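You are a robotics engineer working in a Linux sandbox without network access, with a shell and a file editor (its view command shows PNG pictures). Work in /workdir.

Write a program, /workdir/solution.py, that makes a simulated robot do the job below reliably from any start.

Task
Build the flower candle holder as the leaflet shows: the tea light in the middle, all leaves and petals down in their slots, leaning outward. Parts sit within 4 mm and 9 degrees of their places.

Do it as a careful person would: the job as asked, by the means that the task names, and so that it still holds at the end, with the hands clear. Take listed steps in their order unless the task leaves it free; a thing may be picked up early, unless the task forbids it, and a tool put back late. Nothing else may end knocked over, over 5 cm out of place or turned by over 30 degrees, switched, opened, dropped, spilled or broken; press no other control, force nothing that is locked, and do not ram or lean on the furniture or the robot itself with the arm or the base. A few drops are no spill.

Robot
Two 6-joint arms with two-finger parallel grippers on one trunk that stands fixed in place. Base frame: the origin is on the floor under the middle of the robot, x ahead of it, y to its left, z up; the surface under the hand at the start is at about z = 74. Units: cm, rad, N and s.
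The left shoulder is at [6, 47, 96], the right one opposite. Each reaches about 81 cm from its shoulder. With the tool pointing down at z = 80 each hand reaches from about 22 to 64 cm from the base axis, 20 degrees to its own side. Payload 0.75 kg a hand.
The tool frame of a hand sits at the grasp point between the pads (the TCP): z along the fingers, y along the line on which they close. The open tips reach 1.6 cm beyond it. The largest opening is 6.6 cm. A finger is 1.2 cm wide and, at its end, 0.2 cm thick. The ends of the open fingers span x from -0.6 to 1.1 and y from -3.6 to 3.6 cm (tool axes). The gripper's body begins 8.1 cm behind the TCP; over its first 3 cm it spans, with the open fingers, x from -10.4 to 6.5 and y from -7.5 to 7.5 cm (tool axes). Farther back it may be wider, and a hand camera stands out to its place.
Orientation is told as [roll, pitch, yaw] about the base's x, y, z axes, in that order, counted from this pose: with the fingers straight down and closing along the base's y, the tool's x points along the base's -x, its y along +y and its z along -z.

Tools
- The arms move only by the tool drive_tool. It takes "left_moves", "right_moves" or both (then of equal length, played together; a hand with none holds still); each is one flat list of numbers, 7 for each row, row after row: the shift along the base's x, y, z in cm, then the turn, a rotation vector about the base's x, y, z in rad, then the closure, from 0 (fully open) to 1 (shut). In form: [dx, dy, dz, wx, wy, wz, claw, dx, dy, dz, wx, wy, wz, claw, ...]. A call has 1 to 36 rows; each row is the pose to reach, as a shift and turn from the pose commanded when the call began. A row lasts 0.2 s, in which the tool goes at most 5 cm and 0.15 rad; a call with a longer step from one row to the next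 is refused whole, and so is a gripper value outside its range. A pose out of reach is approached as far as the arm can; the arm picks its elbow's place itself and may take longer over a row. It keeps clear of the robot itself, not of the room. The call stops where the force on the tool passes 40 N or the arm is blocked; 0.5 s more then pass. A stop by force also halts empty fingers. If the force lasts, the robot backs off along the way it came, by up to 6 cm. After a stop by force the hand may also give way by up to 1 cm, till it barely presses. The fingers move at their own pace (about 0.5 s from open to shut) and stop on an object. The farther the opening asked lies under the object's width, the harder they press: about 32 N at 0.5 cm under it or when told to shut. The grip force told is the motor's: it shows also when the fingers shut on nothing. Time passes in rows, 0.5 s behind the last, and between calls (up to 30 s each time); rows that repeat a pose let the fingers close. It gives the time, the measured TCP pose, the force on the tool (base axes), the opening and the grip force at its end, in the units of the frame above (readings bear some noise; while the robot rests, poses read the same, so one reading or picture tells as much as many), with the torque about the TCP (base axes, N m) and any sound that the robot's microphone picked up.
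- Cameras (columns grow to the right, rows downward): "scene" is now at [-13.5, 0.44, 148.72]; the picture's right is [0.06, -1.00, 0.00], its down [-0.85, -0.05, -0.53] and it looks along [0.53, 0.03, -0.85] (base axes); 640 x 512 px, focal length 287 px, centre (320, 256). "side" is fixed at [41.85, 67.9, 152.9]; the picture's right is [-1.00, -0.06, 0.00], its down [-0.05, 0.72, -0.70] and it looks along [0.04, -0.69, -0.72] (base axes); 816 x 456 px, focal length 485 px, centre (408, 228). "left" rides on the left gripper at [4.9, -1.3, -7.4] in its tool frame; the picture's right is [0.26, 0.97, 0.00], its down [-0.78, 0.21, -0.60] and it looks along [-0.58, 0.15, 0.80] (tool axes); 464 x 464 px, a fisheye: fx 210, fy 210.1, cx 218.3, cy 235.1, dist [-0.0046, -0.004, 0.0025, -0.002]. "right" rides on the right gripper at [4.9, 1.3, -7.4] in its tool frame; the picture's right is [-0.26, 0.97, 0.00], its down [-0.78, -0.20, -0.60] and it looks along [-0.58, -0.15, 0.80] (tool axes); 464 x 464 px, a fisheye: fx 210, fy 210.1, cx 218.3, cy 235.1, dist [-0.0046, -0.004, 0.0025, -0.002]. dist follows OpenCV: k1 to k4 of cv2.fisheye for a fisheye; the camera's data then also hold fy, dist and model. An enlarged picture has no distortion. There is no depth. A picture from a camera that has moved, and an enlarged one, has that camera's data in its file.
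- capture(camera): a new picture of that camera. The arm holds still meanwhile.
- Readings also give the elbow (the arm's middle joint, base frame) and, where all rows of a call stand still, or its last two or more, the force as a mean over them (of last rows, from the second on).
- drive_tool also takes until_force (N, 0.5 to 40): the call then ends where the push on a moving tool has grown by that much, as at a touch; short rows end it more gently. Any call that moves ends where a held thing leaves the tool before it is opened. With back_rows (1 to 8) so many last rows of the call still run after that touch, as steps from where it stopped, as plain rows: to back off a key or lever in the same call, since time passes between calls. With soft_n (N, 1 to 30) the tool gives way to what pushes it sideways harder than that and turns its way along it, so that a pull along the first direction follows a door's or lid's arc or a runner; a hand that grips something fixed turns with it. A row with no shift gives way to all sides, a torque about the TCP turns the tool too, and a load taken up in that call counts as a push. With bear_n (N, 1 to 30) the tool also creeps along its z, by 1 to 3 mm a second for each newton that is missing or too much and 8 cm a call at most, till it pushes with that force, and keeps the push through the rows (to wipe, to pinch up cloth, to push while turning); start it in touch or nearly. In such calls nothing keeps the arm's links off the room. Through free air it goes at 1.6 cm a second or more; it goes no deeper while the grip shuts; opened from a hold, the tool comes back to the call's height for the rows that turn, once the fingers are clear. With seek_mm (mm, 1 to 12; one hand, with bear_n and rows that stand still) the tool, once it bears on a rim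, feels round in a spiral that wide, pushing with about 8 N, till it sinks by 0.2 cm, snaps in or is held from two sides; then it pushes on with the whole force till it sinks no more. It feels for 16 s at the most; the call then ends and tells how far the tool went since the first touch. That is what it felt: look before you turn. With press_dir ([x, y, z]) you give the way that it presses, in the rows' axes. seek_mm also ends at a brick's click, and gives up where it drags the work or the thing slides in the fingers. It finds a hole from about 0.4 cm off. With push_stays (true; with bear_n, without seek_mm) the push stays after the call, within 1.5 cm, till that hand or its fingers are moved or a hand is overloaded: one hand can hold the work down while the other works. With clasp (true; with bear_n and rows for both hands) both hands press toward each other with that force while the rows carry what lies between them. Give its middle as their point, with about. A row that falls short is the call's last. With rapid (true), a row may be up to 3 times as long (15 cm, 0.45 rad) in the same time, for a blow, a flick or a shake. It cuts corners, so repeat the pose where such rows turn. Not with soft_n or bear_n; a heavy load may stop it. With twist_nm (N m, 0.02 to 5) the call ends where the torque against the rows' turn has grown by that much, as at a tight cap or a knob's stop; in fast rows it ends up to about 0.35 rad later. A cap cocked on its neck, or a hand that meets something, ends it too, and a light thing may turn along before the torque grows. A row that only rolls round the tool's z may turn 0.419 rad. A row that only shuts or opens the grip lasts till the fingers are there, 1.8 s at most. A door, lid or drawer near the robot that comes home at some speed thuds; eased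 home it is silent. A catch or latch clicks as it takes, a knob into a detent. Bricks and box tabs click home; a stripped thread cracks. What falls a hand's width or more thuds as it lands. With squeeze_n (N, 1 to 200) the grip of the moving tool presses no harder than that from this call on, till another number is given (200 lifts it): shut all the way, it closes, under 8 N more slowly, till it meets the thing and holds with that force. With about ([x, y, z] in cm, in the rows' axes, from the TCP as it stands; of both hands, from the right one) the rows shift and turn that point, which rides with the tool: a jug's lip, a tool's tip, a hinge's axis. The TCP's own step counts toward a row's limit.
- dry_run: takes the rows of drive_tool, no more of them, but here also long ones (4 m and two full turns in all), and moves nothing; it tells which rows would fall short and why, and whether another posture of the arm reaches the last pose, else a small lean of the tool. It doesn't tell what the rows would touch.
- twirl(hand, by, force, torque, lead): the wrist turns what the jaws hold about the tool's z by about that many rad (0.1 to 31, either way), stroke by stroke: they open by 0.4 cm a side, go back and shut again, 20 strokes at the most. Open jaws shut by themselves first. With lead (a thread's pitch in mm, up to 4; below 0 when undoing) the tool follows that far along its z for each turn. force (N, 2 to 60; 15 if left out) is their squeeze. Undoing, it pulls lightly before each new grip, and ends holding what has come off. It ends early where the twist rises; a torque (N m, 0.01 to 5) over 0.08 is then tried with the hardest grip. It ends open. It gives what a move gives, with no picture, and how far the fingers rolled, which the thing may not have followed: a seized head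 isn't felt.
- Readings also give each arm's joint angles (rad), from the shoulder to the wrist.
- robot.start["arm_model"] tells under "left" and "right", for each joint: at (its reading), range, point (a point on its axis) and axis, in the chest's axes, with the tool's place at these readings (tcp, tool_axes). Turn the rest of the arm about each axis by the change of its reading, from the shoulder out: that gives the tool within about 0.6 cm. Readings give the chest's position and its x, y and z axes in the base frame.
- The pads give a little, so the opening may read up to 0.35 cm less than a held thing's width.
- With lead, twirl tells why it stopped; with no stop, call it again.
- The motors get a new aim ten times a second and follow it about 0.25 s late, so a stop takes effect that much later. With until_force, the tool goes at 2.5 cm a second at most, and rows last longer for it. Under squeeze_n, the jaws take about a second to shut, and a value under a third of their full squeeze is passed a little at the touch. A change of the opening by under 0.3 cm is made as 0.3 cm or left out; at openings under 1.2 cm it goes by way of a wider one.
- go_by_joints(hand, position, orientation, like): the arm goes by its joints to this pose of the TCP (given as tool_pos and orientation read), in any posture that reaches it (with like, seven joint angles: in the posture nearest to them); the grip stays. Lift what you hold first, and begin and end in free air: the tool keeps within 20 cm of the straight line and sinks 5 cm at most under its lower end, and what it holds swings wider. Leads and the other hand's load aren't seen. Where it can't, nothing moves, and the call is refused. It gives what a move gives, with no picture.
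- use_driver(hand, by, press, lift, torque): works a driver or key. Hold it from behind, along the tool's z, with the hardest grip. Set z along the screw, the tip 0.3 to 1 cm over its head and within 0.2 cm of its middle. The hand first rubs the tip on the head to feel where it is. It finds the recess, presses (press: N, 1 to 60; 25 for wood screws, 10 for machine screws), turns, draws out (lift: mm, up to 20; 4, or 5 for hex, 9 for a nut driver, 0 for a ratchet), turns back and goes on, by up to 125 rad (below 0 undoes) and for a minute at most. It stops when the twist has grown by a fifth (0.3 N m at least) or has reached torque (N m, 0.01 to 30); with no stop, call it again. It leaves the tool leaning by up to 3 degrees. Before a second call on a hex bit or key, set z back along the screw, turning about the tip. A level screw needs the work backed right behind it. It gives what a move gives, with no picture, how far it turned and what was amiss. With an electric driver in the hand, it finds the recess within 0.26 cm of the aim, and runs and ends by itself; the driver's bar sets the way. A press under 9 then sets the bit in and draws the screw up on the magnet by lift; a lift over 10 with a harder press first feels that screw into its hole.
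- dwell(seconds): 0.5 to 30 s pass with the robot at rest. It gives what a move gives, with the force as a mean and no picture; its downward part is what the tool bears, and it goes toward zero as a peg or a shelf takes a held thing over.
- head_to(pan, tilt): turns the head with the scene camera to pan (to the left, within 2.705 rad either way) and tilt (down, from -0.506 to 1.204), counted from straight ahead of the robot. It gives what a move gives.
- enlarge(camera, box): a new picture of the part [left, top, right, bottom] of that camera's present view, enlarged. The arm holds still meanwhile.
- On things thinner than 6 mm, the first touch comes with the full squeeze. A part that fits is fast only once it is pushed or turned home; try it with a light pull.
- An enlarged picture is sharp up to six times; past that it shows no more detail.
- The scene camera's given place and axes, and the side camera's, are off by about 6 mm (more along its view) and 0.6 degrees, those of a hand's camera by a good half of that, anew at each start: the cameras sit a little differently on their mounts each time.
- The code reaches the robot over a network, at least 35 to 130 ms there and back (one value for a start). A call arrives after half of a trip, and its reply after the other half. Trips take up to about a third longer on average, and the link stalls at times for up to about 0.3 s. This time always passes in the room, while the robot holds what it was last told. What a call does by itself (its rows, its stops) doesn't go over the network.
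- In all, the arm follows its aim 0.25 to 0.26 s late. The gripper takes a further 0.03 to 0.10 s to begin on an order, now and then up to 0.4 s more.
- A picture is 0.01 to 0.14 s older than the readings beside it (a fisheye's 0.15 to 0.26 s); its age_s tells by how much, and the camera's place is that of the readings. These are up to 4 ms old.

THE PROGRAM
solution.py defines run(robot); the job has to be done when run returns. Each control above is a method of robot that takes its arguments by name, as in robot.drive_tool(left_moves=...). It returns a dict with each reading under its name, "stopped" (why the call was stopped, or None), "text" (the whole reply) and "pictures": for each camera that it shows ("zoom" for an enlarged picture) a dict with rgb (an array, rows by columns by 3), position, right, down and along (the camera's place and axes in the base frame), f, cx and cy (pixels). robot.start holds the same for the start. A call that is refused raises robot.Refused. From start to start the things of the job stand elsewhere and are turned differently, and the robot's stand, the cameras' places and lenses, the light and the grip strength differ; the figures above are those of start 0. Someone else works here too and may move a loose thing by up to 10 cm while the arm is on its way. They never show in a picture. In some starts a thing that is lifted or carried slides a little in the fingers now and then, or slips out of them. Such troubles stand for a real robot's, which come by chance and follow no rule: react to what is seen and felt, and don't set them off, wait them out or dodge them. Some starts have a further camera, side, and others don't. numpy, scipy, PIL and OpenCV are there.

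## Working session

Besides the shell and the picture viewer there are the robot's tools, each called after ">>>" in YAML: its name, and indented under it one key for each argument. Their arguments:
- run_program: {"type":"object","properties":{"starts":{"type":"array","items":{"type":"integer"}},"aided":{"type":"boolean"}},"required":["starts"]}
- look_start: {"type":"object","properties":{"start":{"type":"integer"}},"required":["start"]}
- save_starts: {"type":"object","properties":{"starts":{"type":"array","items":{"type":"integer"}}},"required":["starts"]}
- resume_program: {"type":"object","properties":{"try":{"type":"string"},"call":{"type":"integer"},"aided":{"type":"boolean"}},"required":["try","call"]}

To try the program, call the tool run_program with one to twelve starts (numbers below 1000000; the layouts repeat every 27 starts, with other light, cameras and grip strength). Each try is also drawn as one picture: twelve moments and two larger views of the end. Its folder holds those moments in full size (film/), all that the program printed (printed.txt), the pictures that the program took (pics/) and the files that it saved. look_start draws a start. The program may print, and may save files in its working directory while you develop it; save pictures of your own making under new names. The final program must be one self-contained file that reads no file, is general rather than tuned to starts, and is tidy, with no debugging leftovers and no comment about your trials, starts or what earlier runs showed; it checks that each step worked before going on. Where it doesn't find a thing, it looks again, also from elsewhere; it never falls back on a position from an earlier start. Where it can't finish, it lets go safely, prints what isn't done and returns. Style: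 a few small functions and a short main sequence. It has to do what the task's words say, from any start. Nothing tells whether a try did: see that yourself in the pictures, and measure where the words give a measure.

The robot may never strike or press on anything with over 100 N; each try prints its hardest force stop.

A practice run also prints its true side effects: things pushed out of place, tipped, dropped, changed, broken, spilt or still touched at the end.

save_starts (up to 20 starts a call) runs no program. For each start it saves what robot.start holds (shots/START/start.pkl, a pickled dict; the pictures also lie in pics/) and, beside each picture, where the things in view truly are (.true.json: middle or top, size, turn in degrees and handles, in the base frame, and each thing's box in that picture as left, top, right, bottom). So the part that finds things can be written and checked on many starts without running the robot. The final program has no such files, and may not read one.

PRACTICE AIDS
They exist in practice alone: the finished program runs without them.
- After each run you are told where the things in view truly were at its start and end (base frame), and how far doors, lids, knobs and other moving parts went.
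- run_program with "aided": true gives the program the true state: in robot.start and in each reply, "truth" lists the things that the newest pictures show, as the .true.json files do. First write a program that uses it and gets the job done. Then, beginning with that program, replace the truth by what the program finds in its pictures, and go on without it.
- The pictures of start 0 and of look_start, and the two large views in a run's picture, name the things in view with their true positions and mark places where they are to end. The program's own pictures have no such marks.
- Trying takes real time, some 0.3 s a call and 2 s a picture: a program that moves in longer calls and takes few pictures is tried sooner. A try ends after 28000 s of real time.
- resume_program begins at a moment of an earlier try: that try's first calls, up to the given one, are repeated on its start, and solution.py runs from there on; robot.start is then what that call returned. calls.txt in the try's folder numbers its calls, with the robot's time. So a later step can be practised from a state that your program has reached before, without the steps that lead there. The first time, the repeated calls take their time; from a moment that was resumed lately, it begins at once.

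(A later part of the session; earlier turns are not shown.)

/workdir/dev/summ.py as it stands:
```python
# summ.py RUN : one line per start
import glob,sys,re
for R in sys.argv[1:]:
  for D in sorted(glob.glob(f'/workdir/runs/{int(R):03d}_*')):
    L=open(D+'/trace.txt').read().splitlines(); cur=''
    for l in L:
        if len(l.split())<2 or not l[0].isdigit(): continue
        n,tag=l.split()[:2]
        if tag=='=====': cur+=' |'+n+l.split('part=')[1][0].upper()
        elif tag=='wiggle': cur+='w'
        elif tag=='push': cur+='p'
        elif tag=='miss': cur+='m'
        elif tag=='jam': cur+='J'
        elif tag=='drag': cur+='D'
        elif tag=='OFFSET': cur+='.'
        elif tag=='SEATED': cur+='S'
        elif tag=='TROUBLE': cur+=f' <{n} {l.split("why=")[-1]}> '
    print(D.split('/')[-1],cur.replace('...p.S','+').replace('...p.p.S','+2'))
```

>>> run_program:
  starts: [4,5,6,7,8,9,10,11]
  aided: true

```text
start 4: the program ran to its end; ended at 689 s after 493 calls; force stops 0; side effects: none; picture: runs/024_start4/film.png
truly, at the start (base frame, cm): flower base middle [54.3, -2.0, 75.2], turned -95.0 degrees; yellow tea light middle [44.5, 9.7, 74.7], turned -121.0 degrees; clay leaf middle [37.5, 34.4, 77.0], turned -79.0 degrees; clay leaf middle [38.9, 26.5, 77.0], turned -79.0 degrees; clay leaf middle [40.4, 18.7, 77.0], turned -79.0 degrees; clay leaf middle [47.0, 32.1, 77.0], turned -79.0 degrees; clay leaf middle [48.5, 24.3, 77.0], turned -79.0 degrees; clay petal middle [49.8, -18.1, 77.8], turned -87.0 degrees; clay petal middle [50.2, -26.1, 77.9], turned -87.0 degrees; clay petal middle [50.5, -34.1, 77.8], turned -87.0 degrees; clay petal middle [59.0, -21.7, 77.8], turned -87.0 degrees; clay petal middle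 [59.3, -29.7, 77.8], turned -87.0 degrees; leaf stand middle [41.1, 26.9, 74.9], turned -79.0 degrees; petal stand middle [52.5, -26.0, 74.9], turned -87.0 degrees
truly, at the end (base frame, cm): flower base middle [33.1, 0.0, 75.2], turned -100.0 degrees; yellow tea light middle [33.1, 0.0, 76.4], turned -145.0 degrees; clay leaf middle [38.1, -5.1, 77.6], turned -136.0 degrees; clay leaf middle [29.8, -6.4, 77.6], turned 152.0 degrees; clay leaf middle [39.5, 3.2, 77.6], turned -64.0 degrees; clay leaf middle [32.0, 7.1, 77.6], turned 8.0 degrees; clay leaf middle [26.0, 1.2, 77.6], turned 80.0 degrees; clay petal middle [29.4, 3.7, 78.5], turned 44.0 degrees; clay petal middle [35.5, 4.6, 78.5], turned -28.0 degrees; clay petal middle [38.3, -0.9, 78.4], turned -100.0 degrees; clay petal middle [28.4, -2.3, 78.5], turned 116.0 degrees; clay petal middle [33.9, -5.2, 78.5], turned -172.0 degrees; leaf stand middle [41.9, 26.5, 74.9], turned -80.0 degrees; petal stand middle [52.5, -26.0, 74.9], turned -88.0 degrees
calls 493 pictures 200 clock [689.4] cpu 25

start 5: the program ran to its end; ended at 692 s after 520 calls; force stops 0; side effects: none; picture: runs/024_start5/film.png
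truly, at the start (base frame, cm): flower base middle [48.9, -2.0, 75.2], turned -107.0 degrees; yellow tea light middle [44.7, 15.7, 74.7], turned -120.0 degrees; clay leaf middle [54.5, 39.9, 77.0], turned -115.0 degrees; clay leaf middle [51.2, 32.6, 77.0], turned -115.0 degrees; clay leaf middle [47.8, 25.4, 77.0], turned -115.0 degrees; clay leaf middle [61.0, 32.5, 77.0], turned -115.0 degrees; clay leaf middle [57.7, 25.2, 77.0], turned -115.0 degrees; clay petal middle [54.2, -25.6, 77.8], turned -54.0 degrees; clay petal middle [58.9, -32.1, 77.9], turned -54.0 degrees; clay petal middle [63.6, -38.6, 77.8], turned -54.0 degrees; clay petal middle [63.9, -23.6, 77.8], turned -54.0 degrees; clay petal middle [68.5, -30.1, 77.8], turned -54.0 degrees; leaf stand middle [53.2, 31.7, 74.9], turned -115.0 degrees
truly, at the end (base frame, cm): flower base middle [33.9, 0.6, 75.2], turned -98.0 degrees; yellow tea light middle [34.0, 0.6, 76.4], turned -117.0 degrees; clay leaf middle [26.8, 1.6, 77.6], turned 82.0 degrees; clay leaf middle [32.7, 7.7, 77.6], turned 10.0 degrees; clay leaf middle [40.3, 4.0, 77.6], turned -62.0 degrees; clay leaf middle [39.1, -4.4, 77.6], turned -134.0 degrees; clay leaf middle [30.8, -5.8, 77.6], turned 154.0 degrees; clay petal middle [29.3, -1.8, 78.5], turned 118.0 degrees; clay petal middle [36.2, 5.3, 78.5], turned -26.0 degrees; clay petal middle [34.9, -4.5, 78.5], turned -170.0 degrees; clay petal middle [30.1, 4.2, 78.5], turned 46.0 degrees; clay petal middle [39.1, -0.1, 78.4], turned -98.0 degrees; leaf stand middle [52.8, 32.0, 74.9], turned -115.0 degrees; petal stand middle [60.2, -30.9, 74.9], turned -54.0 degrees
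calls 520 pictures 217 clock [692.4] cpu 27

start 6: the program ran to its end; ended at 727 s after 501 calls; force stops 0; side effects: none; picture: runs/024_start6/film.png
truly, at the start (base frame, cm): flower base middle [46.9, 0.6, 75.2], turned -102.0 degrees; yellow tea light middle [47.4, 13.0, 74.7], turned -81.0 degrees; clay leaf middle [48.3, 36.8, 77.0], turned -104.0 degrees; clay leaf middle [46.4, 29.0, 77.0], turned -104.0 degrees; clay leaf middle [44.5, 21.2, 77.0], turned -104.0 degrees; clay leaf middle [56.1, 30.8, 77.0], turned -104.0 degrees; clay leaf middle [54.2, 23.0, 77.0], turned -104.0 degrees; clay petal middle [55.3, -19.7, 77.8], turned -90.0 degrees; clay petal middle [55.2, -27.7, 77.9], turned -90.0 degrees; clay petal middle [55.2, -35.7, 77.8], turned -90.0 degrees; clay petal middle [64.3, -23.8, 77.8], turned -90.0 degrees; clay petal middle [64.2, -31.8, 77.8], turned -90.0 degrees; leaf stand middle [48.6, 28.5, 74.9], turned -104.0 degrees; leaflet middle [78.5, 23.2, 87.3], turned -97.0 degrees
truly, at the end (base frame, cm): flower base middle [33.5, 0.8, 75.2], turned -99.0 degrees; yellow tea light middle [33.5, 0.8, 76.4], turned -72.0 degrees; clay leaf middle [32.4, 7.9, 77.6], turned 9.0 degrees; clay leaf middle [30.2, -5.5, 77.6], turned 153.0 degrees; clay leaf middle [39.9, 4.1, 77.6], turned -63.0 degrees; clay leaf middle [26.4, 2.0, 77.6], turned 81.0 degrees; clay leaf middle [38.6, -4.2, 77.6], turned -135.0 degrees; clay petal middle [28.8, -1.5, 78.5], turned 117.0 degrees; clay petal middle [35.9, 5.5, 78.5], turned -27.0 degrees; clay petal middle [38.7, 0.0, 78.4], turned -99.0 degrees; clay petal middle [29.8, 4.6, 78.5], turned 45.0 degrees; clay petal middle [34.3, -4.3, 78.5], turned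 -171.0 degrees; leaf stand middle [48.9, 28.4, 74.9], turned -104.0 degrees; petal stand middle [57.3, -27.8, 74.9], turned -91.0 degrees
calls 501 pictures 206 clock [727.4] cpu 25

start 7: the program ran to its end; ended at 681 s after 489 calls; force stops 0; side effects: none; picture: runs/024_start7/film.png
truly, at the start (base frame, cm): flower base middle [51.7, 0.3, 75.2], turned -75.0 degrees; yellow tea light middle [33.8, 7.4, 74.7], turned -91.0 degrees; clay leaf middle [52.3, 36.1, 77.0], turned -108.0 degrees; clay leaf middle [49.9, 28.5, 77.0], turned -108.0 degrees; clay leaf middle [47.4, 20.8, 77.0], turned -108.0 degrees; clay leaf middle [59.6, 29.5, 77.0], turned -108.0 degrees; clay leaf middle [57.2, 21.9, 77.0], turned -108.0 degrees; clay petal middle [41.1, -17.0, 77.8], turned -53.0 degrees; clay petal middle [45.9, -23.4, 77.9], turned -53.0 degrees; clay petal middle [50.8, -29.7, 77.8], turned -53.0 degrees; clay petal middle [50.6, -14.7, 77.8], turned -53.0 degrees; clay petal middle [55.5, -21.0, 77.8], turned -53.0 degrees; petal stand middle [47.8, -21.9, 74.9], turned -53.0 degrees; leaf stand middle [52.0, 27.8, 74.9], turned -108.0 degrees
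truly, at the end (base frame, cm): flower base middle [33.8, 0.4, 75.2], turned -70.0 degrees; yellow tea light middle [33.8, 0.4, 76.4], turned -95.0 degrees; clay leaf middle [29.4, 6.1, 77.6], turned 38.0 degrees; clay leaf middle [27.0, -2.1, 77.6], turned 110.0 degrees; clay leaf middle [37.8, 6.3, 77.6], turned -34.0 degrees; clay leaf middle [40.7, -1.6, 77.6], turned -106.0 degrees; clay leaf middle [34.0, -6.8, 77.6], turned -178.0 degrees; clay petal middle [30.8, -4.0, 78.5], turned 146.0 degrees; clay petal middle [33.6, 5.6, 78.5], turned 2.0 degrees; clay petal middle [38.7, 2.1, 78.4], turned -70.0 degrees; clay petal middle [37.0, -3.8, 78.5], turned -142.0 degrees; clay petal middle [28.7, 1.9, 78.5], turned 74.0 degrees; leaf stand middle [51.7, 27.9, 74.9], turned -108.0 degrees; petal stand middle [48.0, -21.9, 74.9], turned -53.0 degrees
calls 489 pictures 198 clock [680.9] cpu 25

start 8: the program ran to its end; ended at 704 s after 493 calls; force stops 0; side effects: none; picture: runs/024_start8/film.png
truly, at the start (base frame, cm): flower base middle [46.7, 0.4, 75.2], turned -74.0 degrees; yellow tea light middle [43.7, 12.3, 74.7], turned -91.0 degrees; clay leaf middle [45.6, 36.6, 77.0], turned -96.0 degrees; clay leaf middle [44.8, 28.7, 77.0], turned -96.0 degrees; clay leaf middle [44.0, 20.7, 77.0], turned -96.0 degrees; clay leaf middle [54.2, 31.7, 77.0], turned -96.0 degrees; clay leaf middle [53.4, 23.8, 77.0], turned -96.0 degrees; clay petal middle [49.8, -17.9, 77.8], turned -80.0 degrees; clay petal middle [51.1, -25.8, 77.9], turned -80.0 degrees; clay petal middle [52.5, -33.7, 77.8], turned -80.0 degrees; clay petal middle [59.3, -20.3, 77.8], turned -80.0 degrees; clay petal middle [60.7, -28.2, 77.8], turned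 -80.0 degrees; leaf stand middle [47.0, 28.4, 74.9], turned -96.0 degrees; petal stand middle [53.5, -25.4, 74.9], turned -80.0 degrees; leaflet middle [79.9, 18.0, 87.3], turned -85.0 degrees
truly, at the end (base frame, cm): flower base middle [33.3, 0.7, 75.2], turned -65.0 degrees; yellow tea light middle [33.4, 0.6, 76.4], turned -106.0 degrees; clay leaf middle [28.4, 5.9, 77.6], turned 43.0 degrees; clay leaf middle [26.9, -2.4, 77.6], turned 115.0 degrees; clay leaf middle [36.8, 7.0, 77.6], turned -29.0 degrees; clay leaf middle [40.4, -0.6, 77.6], turned -101.0 degrees; clay leaf middle [34.3, -6.4, 77.6], turned -173.0 degrees; clay petal middle [28.2, 1.6, 78.5], turned 79.0 degrees; clay petal middle [32.7, 5.9, 78.5], turned 7.0 degrees; clay petal middle [38.1, 3.0, 78.4], turned -65.0 degrees; clay petal middle [30.8, -3.9, 78.5], turned 151.0 degrees; clay petal middle [37.0, -3.1, 78.5], turned -137.0 degrees; leaf stand middle [47.6, 28.3, 74.9], turned -96.0 degrees; petal stand middle [53.4, -25.3, 74.9], turned -80.0 degrees
calls 493 pictures 197 clock [704.2] cpu 25

start 9: the program ran to its end; ended at 653 s after 376 calls; force stops 0; side effects: flower petal is still touched; picture: runs/024_start9/film.png
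truly, at the start (base frame, cm): flower base middle [50.1, -2.8, 75.2], turned -73.0 degrees; yellow tea light middle [52.0, 9.3, 74.7], turned -111.0 degrees; clay leaf middle [39.1, 37.2, 77.0], turned -84.0 degrees; clay leaf middle [40.0, 29.3, 77.0], turned -84.0 degrees; clay leaf middle [40.9, 21.3, 77.0], turned -84.0 degrees; clay leaf middle [48.5, 34.3, 77.0], turned -84.0 degrees; clay leaf middle [49.4, 26.3, 77.0], turned -84.0 degrees; clay petal middle [62.3, -20.2, 77.8], turned -119.0 degrees; clay petal middle [58.5, -27.2, 77.9], turned -119.0 degrees; clay petal middle [54.6, -34.2, 77.8], turned -119.0 degrees; clay petal middle [68.3, -28.1, 77.8], turned -119.0 degrees; clay petal middle [64.4, -35.0, 77.8], turned -119.0 degrees; leaf stand middle [42.2, 29.5, 74.9], turned -84.0 degrees
truly, at the end (base frame, cm): flower base middle [34.5, -1.1, 75.2], turned -70.0 degrees; yellow tea light middle [34.4, -1.1, 76.4], turned -116.0 degrees; clay leaf middle [30.1, 4.6, 77.6], turned 38.0 degrees; clay leaf middle [38.6, 4.8, 77.6], turned -34.0 degrees; clay leaf middle [34.7, -8.3, 77.6], turned -178.0 degrees; clay leaf middle [27.7, -3.5, 77.6], turned 110.0 degrees; clay leaf middle [41.4, -3.1, 77.6], turned -106.0 degrees; clay petal middle [62.3, -20.2, 77.9], turned -119.0 degrees; clay petal middle [58.4, -27.2, 77.9], turned -119.0 degrees; clay petal middle [32.8, -48.0, 87.7], turned -85.0 degrees; clay petal middle [68.3, -28.1, 77.8], turned -119.0 degrees; clay petal middle [64.4, -35.0, 77.8], turned -119.0 degrees; leaf stand middle [42.8, 29.4, 74.9], turned -83.0 degrees; petal stand middle [60.5, -28.3, 74.9], turned -119.0 degrees
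calls 376 pictures 133 clock [652.5] cpu 17

start 10: the program ran to its end; ended at 93 s after 56 calls; force stops 0; side effects: none; picture: runs/024_start10/film.png
truly, at the start (base frame, cm): flower base middle [47.2, -1.7, 75.2], turned -55.0 degrees; yellow tea light middle [46.3, 13.7, 74.7], turned -117.0 degrees; clay leaf middle [47.3, 38.4, 77.0], turned -116.0 degrees; clay leaf middle [43.8, 31.2, 77.0], turned -116.0 degrees; clay leaf middle [40.3, 24.0, 77.0], turned -116.0 degrees; clay leaf middle [53.7, 30.9, 77.0], turned -116.0 degrees; clay leaf middle [50.2, 23.7, 77.0], turned -116.0 degrees; clay petal middle [33.8, -25.1, 77.8], turned -53.0 degrees; clay petal middle [38.6, -31.4, 77.9], turned -53.0 degrees; clay petal middle [43.5, -37.8, 77.8], turned -53.0 degrees; clay petal middle [43.4, -22.8, 77.8], turned -53.0 degrees; clay petal middle [48.2, -29.2, 77.8], turned -53.0 degrees; petal stand middle [40.5, -30.0, 74.9], turned -53.0 degrees; leaf stand middle [45.8, 30.3, 74.9], turned -116.0 degrees
truly, at the end (base frame, cm): flower base middle [33.4, 0.7, 75.2], turned -50.0 degrees; yellow tea light middle [35.3, 2.0, 77.1], turned -119.0 degrees; clay leaf middle [47.3, 38.4, 77.0], turned -116.0 degrees; clay leaf middle [43.8, 31.2, 77.0], turned -116.0 degrees; clay leaf middle [40.3, 24.0, 77.0], turned -116.0 degrees; clay leaf middle [53.7, 30.9, 77.0], turned -116.0 degrees; clay leaf middle [50.2, 23.7, 77.0], turned -116.0 degrees; clay petal middle [33.8, -25.1, 77.8], turned -53.0 degrees; clay petal middle [38.6, -31.4, 77.9], turned -53.0 degrees; clay petal middle [43.5, -37.8, 77.8], turned -53.0 degrees; clay petal middle [43.4, -22.8, 77.8], turned -53.0 degrees; clay petal middle [48.2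, -29.2, 77.8], turned -53.0 degrees; petal stand middle [40.5, -30.0, 74.9], turned -53.0 degrees; leaf stand middle [45.8, 30.3, 74.9], turned -116.0 degrees; leaflet middle [69.8, 32.6, 87.3], turned -88.0 degrees
46 !! [] stopped in row 20 (left hand): the held thing left the tool; the commanded pose is now the measured one
calls 56 pictures 16 clock [91.4] cpu 3

start 11: the program ran to its end; ended at 659 s after 489 calls; force stops 0; side effects: none; picture: runs/024_start11/film.png
truly, at the start (base frame, cm): flower base middle [49.1, 0.1, 75.2], turned -84.0 degrees; yellow tea light middle [43.3, 11.4, 74.7], turned -96.0 degrees; clay leaf middle [42.3, 35.2, 77.0], turned -100.0 degrees; clay leaf middle [40.9, 27.3, 77.0], turned -100.0 degrees; clay leaf middle [39.5, 19.5, 77.0], turned -100.0 degrees; clay leaf middle [50.5, 29.7, 77.0], turned -100.0 degrees; clay leaf middle [49.1, 21.9, 77.0], turned -100.0 degrees; clay petal middle [51.0, -20.6, 77.8], turned -60.0 degrees; clay petal middle [55.0, -27.5, 77.9], turned -60.0 degrees; clay petal middle [59.1, -34.4, 77.8], turned -60.0 degrees; clay petal middle [60.8, -19.5, 77.8], turned -60.0 degrees; clay petal middle [64.8, -26.4, 77.8], turned -60.0 degrees; leaf stand middle [43.1, 27.0, 74.9], turned -100.0 degrees; leaflet middle [69.1, 18.1, 87.3], turned -95.0 degrees; petal stand middle [57.1, -26.3, 74.9], turned -60.0 degrees
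truly, at the end (base frame, cm): flower base middle [32.9, 1.7, 75.2], turned -77.0 degrees; yellow tea light middle [32.9, 1.7, 76.4], turned -85.0 degrees; clay leaf middle [29.3, 7.9, 77.6], turned 31.0 degrees; clay leaf middle [25.9, 0.1, 77.6], turned 103.0 degrees; clay leaf middle [32.2, -5.4, 77.6], turned 175.0 degrees; clay leaf middle [39.5, -1.1, 77.6], turned -113.0 degrees; clay leaf middle [37.7, 7.1, 77.6], turned -41.0 degrees; clay petal middle [28.1, 3.8, 78.5], turned 67.0 degrees; clay petal middle [33.4, 6.9, 78.5], turned -5.0 degrees; clay petal middle [29.5, -2.2, 78.5], turned 139.0 degrees; clay petal middle [38.0, 2.9, 78.4], turned -77.0 degrees; clay petal middle [35.6, -2.8, 78.5], turned -149.0 degrees; leaf stand middle [43.8, 27.0, 74.9], turned -101.0 degrees; petal stand middle [56.7, -26.5, 74.9], turned -59.0 degrees
calls 489 pictures 198 clock [658.6] cpu 24
```

```bash
cd /workdir; python dev/summ.py 24
```

```text
024_start10 D <46 left arm stopped: stopped in row 20 (left hand): the held thing left the tool; the command>  <50 the tea light is not in view>  <51 the tea light is not in view>  <52 the tea light is not in view>  <53 the tea light is not in view>  <54 the tea light is not in view>  <55 the tea light is not in view>  <56 the tea light is not in view> 
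024_start11 D+ |74L...m..p.S |121L+ |163L+ |207L+ |249L+ |291P+ |331P+ |371P+ |410P+ |448P+
024_start4 D...m..p.S |79L+ |117L+ |155L+ |195L...w.p.S |237L+ |276P+ |318P...w.p.S |364P...w.p.S |408P...w.p.S |452P...w.p.S
024_start5 D...m..p.S |77L...w.p.S |119L+ |157L+ |199L+ |237L+ |275P...m..m..m..w.p.S |342P...w.p.S |388P+ |430P+ |472P...m..p.S
024_start6 D...w.p.S |75L...m..p.S |124L+ |164L+ |204L...w.p.S |248L+ |288P...w.p.S |334P+ |376P+ |416P...w.p.S |460P+
024_start7 D...m..p.S |82L+ |122L+ |164L...w.p.S |209L+ |249L+ |287P...w.p.S |332P+ |372P+ |414P+ |452P+
024_start8  <18 the tea light is not where it was> D+ |81L+ |119L+ |159L+ |199L+ |241L...w.p.S |283P+ |323P+ |365P+2 |410P+ |452P+
024_start9 D...w.p.p.p.p.S |93L+ |135L+ |173L+ |213L+ |251L+ |289P <306 right arm cannot reach [31.8 -5.3 84.6]>  <315 right arm cannot reach [31.8 -5.2 84.6]> . <327 right arm cannot reach [31.8 -5.2 83.9]>  <336 right arm cannot reach [31.8 -5.2 84.6]>  <345 right arm cannot reach [31.8 -5.2 84.6]>  <354 right arm cannot reach [31.8 -5.2 84.6]>  <363 right arm cannot reach [31.9 -5.2 84.6]>  <372 right arm cannot reach [31.9 -5.2 84.6]> 
```

```bash
cd /workdir; ls; wc -l src/*; cat dev/mk.sh; cat src/a_geometry.py src/b_kit.py
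```

```text
__pycache__
dev
pics
runs
shots
solution.py
src
start0
   76 src/a_geometry.py
   80 src/b_kit.py
  155 src/c_vision.py
  181 src/d_arm.py
  137 src/e_find.py
   94 src/f_pick.py
  100 src/g_base.py
   87 src/h_place.py
   66 src/z_main.py
  976 total
#!/bin/sh
# usage: mk.sh [experiment.py]  -> debug build
cd /workdir; cat src/[a-z]_*.py $(for f in "$@"; do echo dev/$f; done) dev/dbg.py > solution.py; python -m py_compile solution.py
"""Builds the flower candle holder: tea light, five leaves, five petals.

Poses are 4x4 matrices in the robot's base frame; lengths are in cm.
"""
import itertools
from collections import namedtuple

import cv2
import numpy as np
from scipy.interpolate import CubicSpline
from scipy.optimize import linear_sum_assignment
from scipy.spatial.transform import Rotation

# ---------------------------------------------------------------- geometry

DOWN = np.diag([-1.0, 1.0, -1.0])


def pose(place=(0, 0, 0), turn=(0, 0, 0)):
    matrix = np.eye(4)
    matrix[:3, :3] = cv2.Rodrigues(np.array(turn, float))[0]
    matrix[:3, 3] = place
    return matrix


def frame(axes, place):
    return pose(place, Rotation.from_matrix(axes).as_rotvec())


def inverse(matrix):
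    return np.linalg.inv(matrix)


def apply(matrix, points):
    return np.asarray(points, float) @ matrix[:3, :3].T + matrix[:3, 3]


def turn_of(matrix):
    return Rotation.from_matrix(matrix[:3, :3]).as_rotvec()


def heading(matrix):
    return np.arctan2(matrix[1, 0], matrix[0, 0])


def upright(place, yaw=0.0):
    return pose(place, (0, 0, yaw))


def raised(matrix, height):
    return pose((0, 0, height)) @ matrix


def swung(degrees, about):
    """A turn about the y axis through a point."""
    return pose(about, (0, np.radians(degrees), 0)) @ pose(np.negative(about))


def aim(place, azimuth=0.0, pitch=0.0, roll=0.0, twist=0.0):
    """Tool at a place, fingers leaning from straight down toward an azimuth (degrees)."""
    turn = Rotation.from_euler('ZXY', [azimuth, roll, -pitch], degrees=True).as_matrix()
    return frame(turn @ DOWN, place) @ upright((0, 0, 0), np.radians(twist))


def circle(radius, z, count=60):
    angle = np.linspace(0, 2 * np.pi, count, endpoint=False)
    return np.c_[radius * np.cos(angle), radius * np.sin(angle), np.full(count, z)]


def box(xs, ys, zs):
    return np.array(list(itertools.product(xs, ys, zs)), float)


def slab(length, width, heights):
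    return box((-length / 2, length / 2), (-width / 2, width / 2), heights)


# ---------------------------------------------------------------- the kit

UNSEEN, FINGER, DARK, CLOTH, CREAM, WOOD, WAX, GREEN, PINK = range(9)

# The outline of a union of convex pieces, with the colours expected on its two sides.
Shape = namedtuple('Shape', 'pieces inside outside by_warmth', defaults=[False])
Part = namedtuple('Part', 'name hand colour shape blade waist width depth tab slots')

TABLE_TOP, STAND_TOP, BASE_TOP = 74.0, 75.8, 76.4
STAND_SLOTS = [(-4.5, -8), (-4.5, 0), (-4.5, 8), (4.5, -4), (4.5, 4)]
BASE_RADIUS, HOLE_DEPTH = 6.3, 0.7
LIGHT_RADIUS, LIGHT_HEIGHT = 1.9, 1.65
TAB_LENGTH, TAB_THICKNESS, SLOT_PLAY = 1.3, 0.5, 0.04
TAB_MIDDLE = (0, 0, -0.6)
SLOUCH = swung(3, TAB_MIDDLE)  # a free part leans outward by its slot's play


def blade_surface(length, widths, leans, thickness, cupping, squareness):
    """Rings of points along a blade that rises from the origin and leans toward x."""
    def along(values, where):
        return CubicSpline(np.linspace(0, 1, len(values)), values)(where)

    station = np.linspace(0, 0.99, 30)[:, None]
    share, fine = np.sin(station * np.pi / 2), np.linspace(0.0025, 0.9975, 200)
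    spine = np.r_[0, np.cumsum(np.exp(1j * along(leans, fine)))] * length / len(fine)
    spine = np.interp(share, np.linspace(0, 1, len(spine)), spine)
    width, depth = along([*widths, 0], station), along(thickness, share) / 2
    ring = circle(1, 0, 24)[:, :2].T
    across, through = np.sign(ring) * np.abs(ring) ** squareness
    y = width * across
    off = depth * width / np.hypot(width, depth / 2) * through - along(cupping, share) * y ** 2
    point = spine + 1j * off * np.exp(1j * along(leans, share))
    return np.stack([point.imag, y, point.real], -1)


def make_part(name, hand, colour, tab_width, slot_radius, first_slot, *blade):
    rings = blade_surface(*blade)
    tab = np.vstack([slab(TAB_THICKNESS, tab_width, (0, 0.2 - TAB_LENGTH)),
                     slab(TAB_THICKNESS - 0.24, tab_width - 0.24, (-TAB_LENGTH,))])
    pieces = [tab] + [np.vstack(pair) for pair in zip(rings, rings[1:])]
    widest = rings[rings[:, 0, 1].argmax(), 0]
    slots = [upright((0, 0, 0), np.radians(first_slot + 72 * k)) @ pose((slot_radius, 0, 0)) for k in range(5)]
    others = [c for c in (DARK, CLOTH, CREAM, WOOD, WAX, GREEN, PINK) if c != colour]
    return Part(name, hand, colour, Shape(pieces, [colour], others), rings[3:22:2, 4:9:2].reshape(-1, 3),
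                widest * (1, 0, 1), 2 * widest[1], TAB_LENGTH, tab_width, slots)


LEAF = make_part('leaf', 'left', GREEN, 1.2, 4.9, 36, 6.5,
                 (.621, .743, 1.166, 1.484, 1.433, 1.21, .871, .522, .237, .106),
                 (-.106, .502, 1.107, 1.248, 1.324), (.511, .432, .386), (-.006, -.004, -.146), 0.59)
PETAL = make_part('petal', 'right', PINK, 1.6, 3.1, 0, 7.307,
                  (.819, .997, 1.582, 2.203, 2.489, 2.448, 2.236, 1.819, 1.282, .562),
                  (.003, .356, .826, .948, .953), (.504, .645, .52), (.057, .032, .076), 0.86)
LIGHT = Part('tea light', 'left', WAX, Shape([circle(1.82, 0)], [WAX], [FINGER, DARK, CLOTH, CREAM, WOOD], True),
             circle(0.9, 0, 12), np.array([0, 0, -0.4]), 2 * LIGHT_RADIUS, HOLE_DEPTH, None,
             [pose((0, 0, LIGHT_HEIGHT - HOLE_DEPTH))])
KIT = LIGHT, LEAF, PETAL

RIM = Shape([np.vstack([circle(6.0, 0), circle(BASE_RADIUS, -0.3)])], [CREAM, WOOD], [DARK, CLOTH])


def placed(shape, where):
    return shape._replace(pieces=[apply(where, piece) for piece in shape.pieces])


def blade_of(part):
    return part.shape._replace(pieces=part.shape.pieces[1:])


def slot_shape(part, numbers):
    mouth = slab(TAB_THICKNESS + SLOT_PLAY, part.tab + SLOT_PLAY, (0,))
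    return Shape([apply(part.slots[k], mouth) for k in numbers], [DARK], [CREAM, WOOD])


def fingertips(opening):
    tip = np.array([(-.2, 0, 1.58), (.8, 0, 1.58), (-.2, .16, 1.58), (.8, .16, 1.58),
                    (-.75, .15, 0), (.95, .15, 0), (-.4, .95, 0), (1.12, .87, 0)]) + (0, opening / 2, 0)
    return Shape([tip, tip * (1, -1, 1)], [FINGER, DARK], [CLOTH, CREAM, WOOD, WAX, GREEN, PINK])
```

```bash
cd /workdir; cat src/c_vision.py src/d_arm.py
```

```text
# ---------------------------------------------------------------- pictures

class View:
    """An enlarged picture with its camera and a colour class for every pixel."""

    def __init__(self, picture, gain=1.0, mount=(0, 0, 0)):
        axes = np.array([picture['right'], picture['down'], picture['along']]).T
        self.camera = frame(axes, picture['position']) @ pose(mount)
        self.focal, self.centre = picture['f'], np.array([picture['cx'], picture['cy']])
        self.rgb = cv2.GaussianBlur((picture['rgb'] * gain).astype(np.float32), (0, 0), 0.7)
        self.classes = classify(self.rgb)

    def depth(self, points):
        return np.maximum(apply(inverse(self.camera), points)[..., 2], 0.5)

    def project(self, points):
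        local = apply(inverse(self.camera), points)
        return self.centre + self.focal * local[..., :2] / np.maximum(local[..., 2:], 0.5)

    def on_plane(self, pixel, height):
        ray = self.camera[:3, :3] @ np.r_[(pixel - self.centre) / self.focal, 1]
        return self.camera[:3, 3] + ray * (height - self.camera[2, 3]) / ray[2]

    def classes_at(self, points):
        return sample(self.classes, self.project(points), cv2.INTER_NEAREST)


def sample(image, pixels, how=cv2.INTER_LINEAR):
    found = cv2.remap(image, np.atleast_2d(pixels[..., 0]).astype(np.float32),
                      np.atleast_2d(pixels[..., 1]).astype(np.float32), how)
    return found.reshape(pixels.shape[:-1] + image.shape[2:])


def warmth_of(rgb):
    return (rgb[..., 0] - rgb[..., 2]) / (rgb.max(-1) + 15)


def classify(rgb):
    red, green, blue = rgb.transpose(2, 0, 1)
    top, warmth = rgb.max(2), warmth_of(rgb)
    scale = top + 15
    rules = [(GREEN, (green - np.maximum(red, blue) > 0.1 * scale) & (top > 30)),
             (PINK, (red - green > 0.13 * scale) & (blue - green > -0.04 * scale) & (top > 50)),
             (DARK, top < 52),
             (WAX, warmth > 0.58),
             (CLOTH, warmth < -0.04),
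             (DARK, top < 0.68 * cv2.dilate(top, np.ones((9, 9), np.uint8))),
             (WOOD, warmth > 0.28)]
    classes = np.select([test for _, test in rules], [name for name, _ in rules], CREAM).astype(np.uint8)
    blobs = cv2.connectedComponents(((top < 52) & (classes == DARK)).astype(np.uint8))[1]
    from_border = np.setdiff1d(np.r_[blobs[-1], blobs[:, 0], blobs[:, -1]], 0)
    classes[np.isin(blobs, from_border)] = FINGER
    return classes


def white_balance(view):
    """Channel gains that give the table cloth its usual blue."""
    grid = box(np.arange(28, 62, 0.5), np.arange(-45, 45, 0.5), (TABLE_TOP,))
    colours = sample(view.rgb, view.project(grid))
    colours = colours[colours.max(1) > 55]
    warmth = (colours[:, 0] - colours[:, 2]) / colours.max(1)
    cloth = np.median(colours[warmth < np.percentile(warmth, 70)], axis=0)
    return np.array([0.85, 1.0, 1.17]) * cloth[1] / cloth


def outline(view, shape, where):
    """Points of a shape that lie on its outline in a picture, their outward normals there, and its mask."""
    mask = np.zeros(view.classes.shape, np.uint8)
    points, normals = [np.zeros((0, 3))], [np.zeros((0, 2))]
    for piece in shape.pieces:
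        pixels = view.project(apply(where, piece)).astype(np.float32)
        first = cv2.convexHull(pixels, returnPoints=False).ravel()
        second = np.roll(first, -1)
        cv2.fillConvexPoly(mask, (pixels[first] * 16).astype(np.int32), 1, shift=4)
        sides = pixels[second] - pixels[first]
        lengths = np.linalg.norm(sides, axis=1) + 1e-6
        marks = np.arange(1.5, lengths.sum(), max(3, lengths.sum() / 200))
        side = np.searchsorted(np.cumsum(lengths), marks).clip(0, len(sides) - 1)
        left = ((np.cumsum(lengths)[side] - marks) / lengths[side])[:, None]
        points.append(piece[first[side]] * left + piece[second[side]] * (1 - left))
        normals.append(sides[side, ::-1] * (1, -1) / lengths[side, None])
    points, normals = np.vstack(points), np.vstack(normals)
    beyond = view.project(apply(where, points)) + 1.8 * normals
    free = (beyond > 4).all(1) & (beyond < np.array(mask.shape[::-1]) - 5).all(1)
    free[free] = mask[tuple(beyond[free].round().astype(int).T[::-1])] == 0
    return points[free], normals[free], mask


def match_edges(view, shape, where, reach, lowest=-np.inf):
    """Outline points that have a fitting edge within reach (cm): points, normals, edge pixels, number sought."""
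    points, normals, _ = outline(view, shape, where)
    points, normals = points[points[:, 2] > lowest], normals[points[:, 2] > lowest]
    if not len(points):
        return points, normals, normals, 0
    pixels = view.project(apply(where, points))
    span = int(max(2, reach * view.focal / view.depth(apply(where, points)).mean())) + 3
    steps = np.arange(-span, span + 0.1, 0.5)
    lines = pixels[:, None] + steps[:, None] * normals[:, None]
    classes, colours = sample(view.classes, lines, cv2.INTER_NEAREST), sample(view.rgb, lines)
    if shape.by_warmth:
        colours = 350 * warmth_of(colours)[..., None]
    fitting = np.isin(classes[:, :-10], shape.inside) & np.isin(classes[:, 10:], shape.outside)
    slope = np.linalg.norm(np.gradient(colours, axis=1), axis=2)
    strength = slope[:, 5:-5] * fitting * (1 - 0.6 * np.abs(steps[5:-5]) / span)
    near = strength.argmax(1)[:, None] + np.arange(2, 9)
    weights = np.take_along_axis(slope, near, 1) ** 3 + 1e-9
    edges = pixels + normals * ((steps[near] * weights).sum(1) / weights.sum(1))[:, None]
    good = strength.max(1) > 3
    in_sight = good | np.isin(classes[:, 2 * span - 6:2 * span + 7], shape.inside + shape.outside).all(1)
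    return points[good], normals[good], edges[good], max(in_sight.sum(), len(points) / 4)


def fit(views, shapes, start, slack, reaches, pivot=(0, 0, 0), prior=None, lowest=-np.inf):
    """The pose at which the shapes lie on the pictures' edges, and the share of their outline that does.

    slack tells how far it may be from the prior: degrees about and cm along its own axes, at the pivot.
    """
    where, about = start, pose(pivot)
    prior = start if prior is None else prior
    stiffness = 1 / np.r_[np.radians(slack[:3]), slack[3:]]
    for reach in reaches:
        matches = [(view, *match_edges(view, shape, where, reach, lowest)) for view in views for shape in shapes]
        for _ in range(4):
            off = inverse(prior @ about) @ where @ about
            rows, gaps, hits = [np.diag(stiffness)], [-stiffness * np.r_[turn_of(off), off[:3, 3]]], 0
            for view, points, normals, edges, _ in matches:
                pixels = view.project(apply(where, points))
                gap = ((edges - pixels) * normals).sum(1)
                pull = np.stack([((view.project(apply(where, points + step)) - pixels) * normals).sum(1)
                                 for step in 0.01 * np.eye(3)], 1) / 0.01
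                tolerance = np.maximum(0.6, reach / 3 * np.linalg.norm(pull, axis=1))
                weight = 0.7 / np.hypot(tolerance, gap)
                rows.append(np.c_[np.cross(points - pivot, pull), pull] * weight[:, None])
                gaps.append(gap * weight)
                hits += (np.abs(gap) < 1.5 * tolerance).sum()
            step = np.linalg.lstsq(np.vstack(rows), np.concatenate(gaps), rcond=None)[0]
            where = where @ about @ pose(step[3:], step[:3]) @ inverse(about)
    return where, hits / max(1, sum(match[-1] for match in matches))


def slide_onto(view, shape, where, radius):
    """Shifts a pose across the line of sight, by up to radius (cm), to where the picture shows the shape."""
    mask = outline(view, shape, where)[2]
    if not mask.any():
        return where
    depth = view.depth(where[:3, 3])
    reach = int(radius * view.focal / depth)
    template = 1.7 * mask - 0.7 * cv2.dilate(mask, np.ones((11, 11), np.uint8))
    seen = np.pad(np.isin(view.classes, shape.inside), reach).astype(np.float32)
    scores = cv2.matchTemplate(seen, template.astype(np.float32), cv2.TM_CCORR)
    offsets = np.mgrid[-reach:reach + 1, -reach:reach + 1][::-1].reshape(2, -1).T
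    best = offsets[(scores.ravel() * (1 - 0.3 * (offsets ** 2).sum(1) / reach ** 2)).argmax()]
    return pose(view.camera[:3, :2] @ best * depth / view.focal) @ where


# ---------------------------------------------------------------- arms

UPPER_ARM, FOREARM, HAND = np.array([5.955, 0, 30.0]), 30.0, 19.98
CRANK = np.arctan2(UPPER_ARM[0], UPPER_ARM[2])
LOWEST = np.array([-3.05, -1.81, CRANK + 0.15, -3.05, 0.1, -3.05])
HIGHEST = np.array([3.05, 1.22, 3.1, 3.05, 2.19, 3.05])
USUAL_LAGS = np.array([(-3, -46, -14, -3, -3, -2), (3, -5, -3, 3, 3, 2)]) / 1000
LAG_SPREAD = np.array([3, 12, 5, 1, 1, 1]) / 1000
FULL_OPENING, SQUEEZE, TRAVEL_HEIGHT = 6.6, 30, 90.0
WIDE_BOX = [100, 45, 340, 285]


class Trouble(Exception):
    """A step did not work out."""


class Arm:
    """One arm with its gripper and hand camera; makes up for the sag and friction of its soft joints."""

    def __init__(self, robot, hand):
        self.robot, self.hand, self.reading = robot, hand, robot.start
        self.side = 1 if hand == 'left' else -1
        self.shoulder = np.add(robot.start['arm_model'][hand]['point'][1], robot.start['chest position'])
        self.lens = robot.start['pictures'][hand]
        self.command, self.lags, self.claw = self.angles, USUAL_LAGS.copy(), 0.0
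        self.gain, self.mount = 1.0, np.zeros(3)
        self.hold = None

    @property
    def tool(self):
        turn = Rotation.from_euler('xyz', self.reading[self.hand + '_orientation']).as_matrix()
        return frame(turn @ DOWN, self.reading[self.hand + '_tool_pos'])

    @property
    def angles(self):
        return self.solve(self.tool)

    @property
    def opening(self):
        return self.reading[self.hand + '_width']

    @property
    def held(self):
        """The pose of the thing in the fingers; 'hold' is the tool's pose in that thing's frame."""
        return self.tool @ inverse(self.hold)

    def forward(self, q):
        return (upright(self.shoulder, q[0]) @ pose(turn=(0, q[1], 0)) @ pose(UPPER_ARM, (0, q[2], 0))
                @ upright((0, 0, FOREARM), q[3]) @ pose(turn=(0, q[4], 0)) @ upright((0, 0, HAND), q[5]))

    def solve(self, tool):
        """Joint angles for a tool pose, elbow up; the arm comes out straight if the pose is too far."""
        x, y, z = tool[:3, 3] - HAND * tool[:3, 2] - self.shoulder
        upper = np.linalg.norm(UPPER_ARM)
        bend = np.arccos(min(1, (x * x + y * y + z * z - upper ** 2 - FOREARM ** 2) / (2 * upper * FOREARM)))
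        lean = np.arctan2(np.hypot(x, y), z) - np.arctan2(FOREARM * np.sin(bend), upper + FOREARM * np.cos(bend))
        waist = np.arctan2(y, x)
        wrist = (pose(turn=(0, 0, waist)) @ pose(turn=(0, lean + bend, 0))).T[:3, :3] @ tool[:3, :3]
        return np.array([waist, lean - CRANK, bend + CRANK, np.arctan2(wrist[1, 2], wrist[0, 2]),
                         np.arccos(min(1, wrist[2, 2])), np.arctan2(wrist[2, 1], -wrist[2, 0])])

    def strain(self, tool):
        """How awkward a pose is: 0 if easy, about 1 near a limit, infinite beyond one."""
        q = self.solve(tool)
        room = np.minimum(q - LOWEST, HIGHEST - q)
        if room.min() < 0.02:
            return np.inf
        return np.sum(np.maximum(0, 1 - room / (0.1, 0.1, 0.6, 0.2, 0.4, 0.2)) ** 2) * 2

    def play(self, path, **options):
        """Drives through a list of joint commands."""
        path = [np.clip(q, LOWEST, HIGHEST) for q in path]
        for first in range(0, len(path), 36):
            begin, rows = self.forward(self.command), []
            for q in path[first:first + 36]:
                tool = self.forward(q)
                rows += [*(tool - begin)[:3, 3], *turn_of(tool @ inverse(begin)), self.claw]
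            self.reading = self.robot.drive_tool(**{self.hand + '_moves': [float(v) for v in rows]}, **options)
            self.command = q
            if self.reading['stopped']:
                self.command = self.angles
                raise Trouble(f"{self.hand} arm stopped: {self.reading['stopped']}")

    def line(self, start, end, pace):
        """Joint angles from start to end, with the tool's height changing evenly."""
        tools = [self.forward(q) for q in np.linspace(start, end, 13)]
        longest = max(max(np.linalg.norm((b - a)[:3, 3]) / pace, np.linalg.norm(turn_of(b @ inverse(a))) / 0.12)
                      for a, b in zip(tools, tools[1:]))
        path = np.linspace(start, end, int(longest * 12) + 2)
        for q, height in zip(path, np.linspace(tools[0][2, 3], tools[-1][2, 3], len(path))):
            q[:3] = self.solve(raised(self.forward(q), height - self.forward(q)[2, 3]))[:3]
        return path

    def move_joints(self, q, pace=3.5, free=True):
        """Brings the joints to q, leading each by its lag. In free air it ends with their friction unloaded."""
        q = np.clip(q, LOWEST, HIGHEST)
        path, moving = self.line(self.angles, q, pace), np.abs(q - self.angles) > 0.0005
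        way = (path[-1] > path[-2]).astype(int), np.arange(6)
        rest = q + self.lags.mean(0)
        self.play([np.where(moving, step + self.lags[way], rest) for step in (*path, q, q)] + [rest] * free)
        if free:
            self.lags[way] += 0.5 * moving * (q - self.angles).clip(-0.01, 0.01)
            self.lags = self.lags.clip(USUAL_LAGS - LAG_SPREAD, USUAL_LAGS + LAG_SPREAD)

    def move(self, tool, pace=3.5, free=True):
        if self.strain(tool) == np.inf:
            raise Trouble(f'{self.hand} arm cannot reach {tool[:3, 3].round(1)}')
        self.move_joints(self.solve(tool), pace, free)

    def lean(self, force):
        """Presses down about so many newtons harder, by the shoulder's spring."""
        self.play([self.command + (0, 0.01 * force * share, 0, 0, 0, 0) for share in (0.25, 0.5, 0.75, 1, 1)])

    def wiggle(self):
        """Lets the hand circle outward by a few millimetres and back, under the same pressure."""
        turn = np.linspace(0, 7 * np.pi, 36)
        swing = np.sin(turn / 7) * np.exp(1j * turn)
        self.play([self.command + (0.007 * s.real, 0, 0, 0, 0.016 * s.imag, 0) for s in swing])

    def rise(self, height=TRAVEL_HEIGHT):
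        """Straight up, as far as the arm's reach allows."""
        if self.tool[2, 3] < height - 1:
            self.move_joints(self.solve(raised(self.tool, height - self.tool[2, 3])), 2.5)

    def travel(self, tool):
        """Up, across and down to a pose."""
        self.rise()
        self.move_joints(self.solve(raised(tool, max(0, TRAVEL_HEIGHT - tool[2, 3]))))
        if tool[2, 3] < TRAVEL_HEIGHT:
            self.move(tool, 2.5)

    def park(self):
        rest = aim((32, 48 * self.side, TRAVEL_HEIGHT), 0, 20)
        if np.linalg.norm((self.tool - rest)[:3, 3]) > 5:
            self.travel(rest)
            self.reset(self.command)

    def reset(self, q):
        """Goes to a posture by an absolute command; after a stop the commanded pose isn't known otherwise."""
        tool = self.forward(q)
        self.reading = self.robot.go_by_joints(
            hand=self.hand, position=tool[:3, 3].tolist(), like=np.insert(q, 2, 0).tolist(),
            orientation=Rotation.from_matrix(tool[:3, :3] @ DOWN).as_euler('xyz').tolist())
        self.command = q

    def open(self, opening=FULL_OPENING):
        self.claw, self.hold = max(0.0, 1 - opening / FULL_OPENING), None
        self.play([self.command] * 3)

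    def grasp(self, part, where):
        """Shuts the fingers on a thing and checks that they have it by its whole width."""
        self.claw = 1.0
        self.play([self.command] * 6, squeeze_n=SQUEEZE)
        trace('shut', None, width=self.opening)
        if not part.width - 0.28 < self.opening < part.width + 0.1:
            self.open()
            raise Trouble(f'the fingers have missed the {part.name}')
        self.hold = inverse(where) @ self.tool

    def look(self, window=WIDE_BOX):
        return View(self.robot.enlarge(camera=self.hand, box=window)['pictures']['zoom'], self.gain, self.mount)

    def look_closely(self, view, point, half=32):
        """A narrow picture round a point of an earlier view."""
        x, y, z = apply(inverse(view.camera), point)
        scale = self.lens['f'] * np.arctan2(np.hypot(x, y), z) / np.hypot(x, y)
        u, v = np.clip((self.lens['cx'] + scale * x, self.lens['cy'] + scale * y), 60, 400)
        return self.look([int(u - half), int(v - half), int(u + half), int(v + half)])

    def calibrate(self):
        """Finds the camera's colour cast and its place relative to the fingers."""
        self.reset(self.solve(aim((38, 14 * self.side, 94), -30 * self.side, 15)))
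        self.open()
        picture = self.robot.enlarge(camera=self.hand, box=[120, 120, 340, 340])['pictures']['zoom']
        self.gain = white_balance(View(picture))
        view = View(picture, self.gain)
        seen, _ = fit([view], [fingertips(self.opening)], self.tool, (.1, .1, .1, .5, .5, .5),
                      (1.0, .8, .6, .4, .3, .2, .1, .05))
        self.mount = view.camera[:3, :3].T @ (self.tool - seen)[:3, 3]
```

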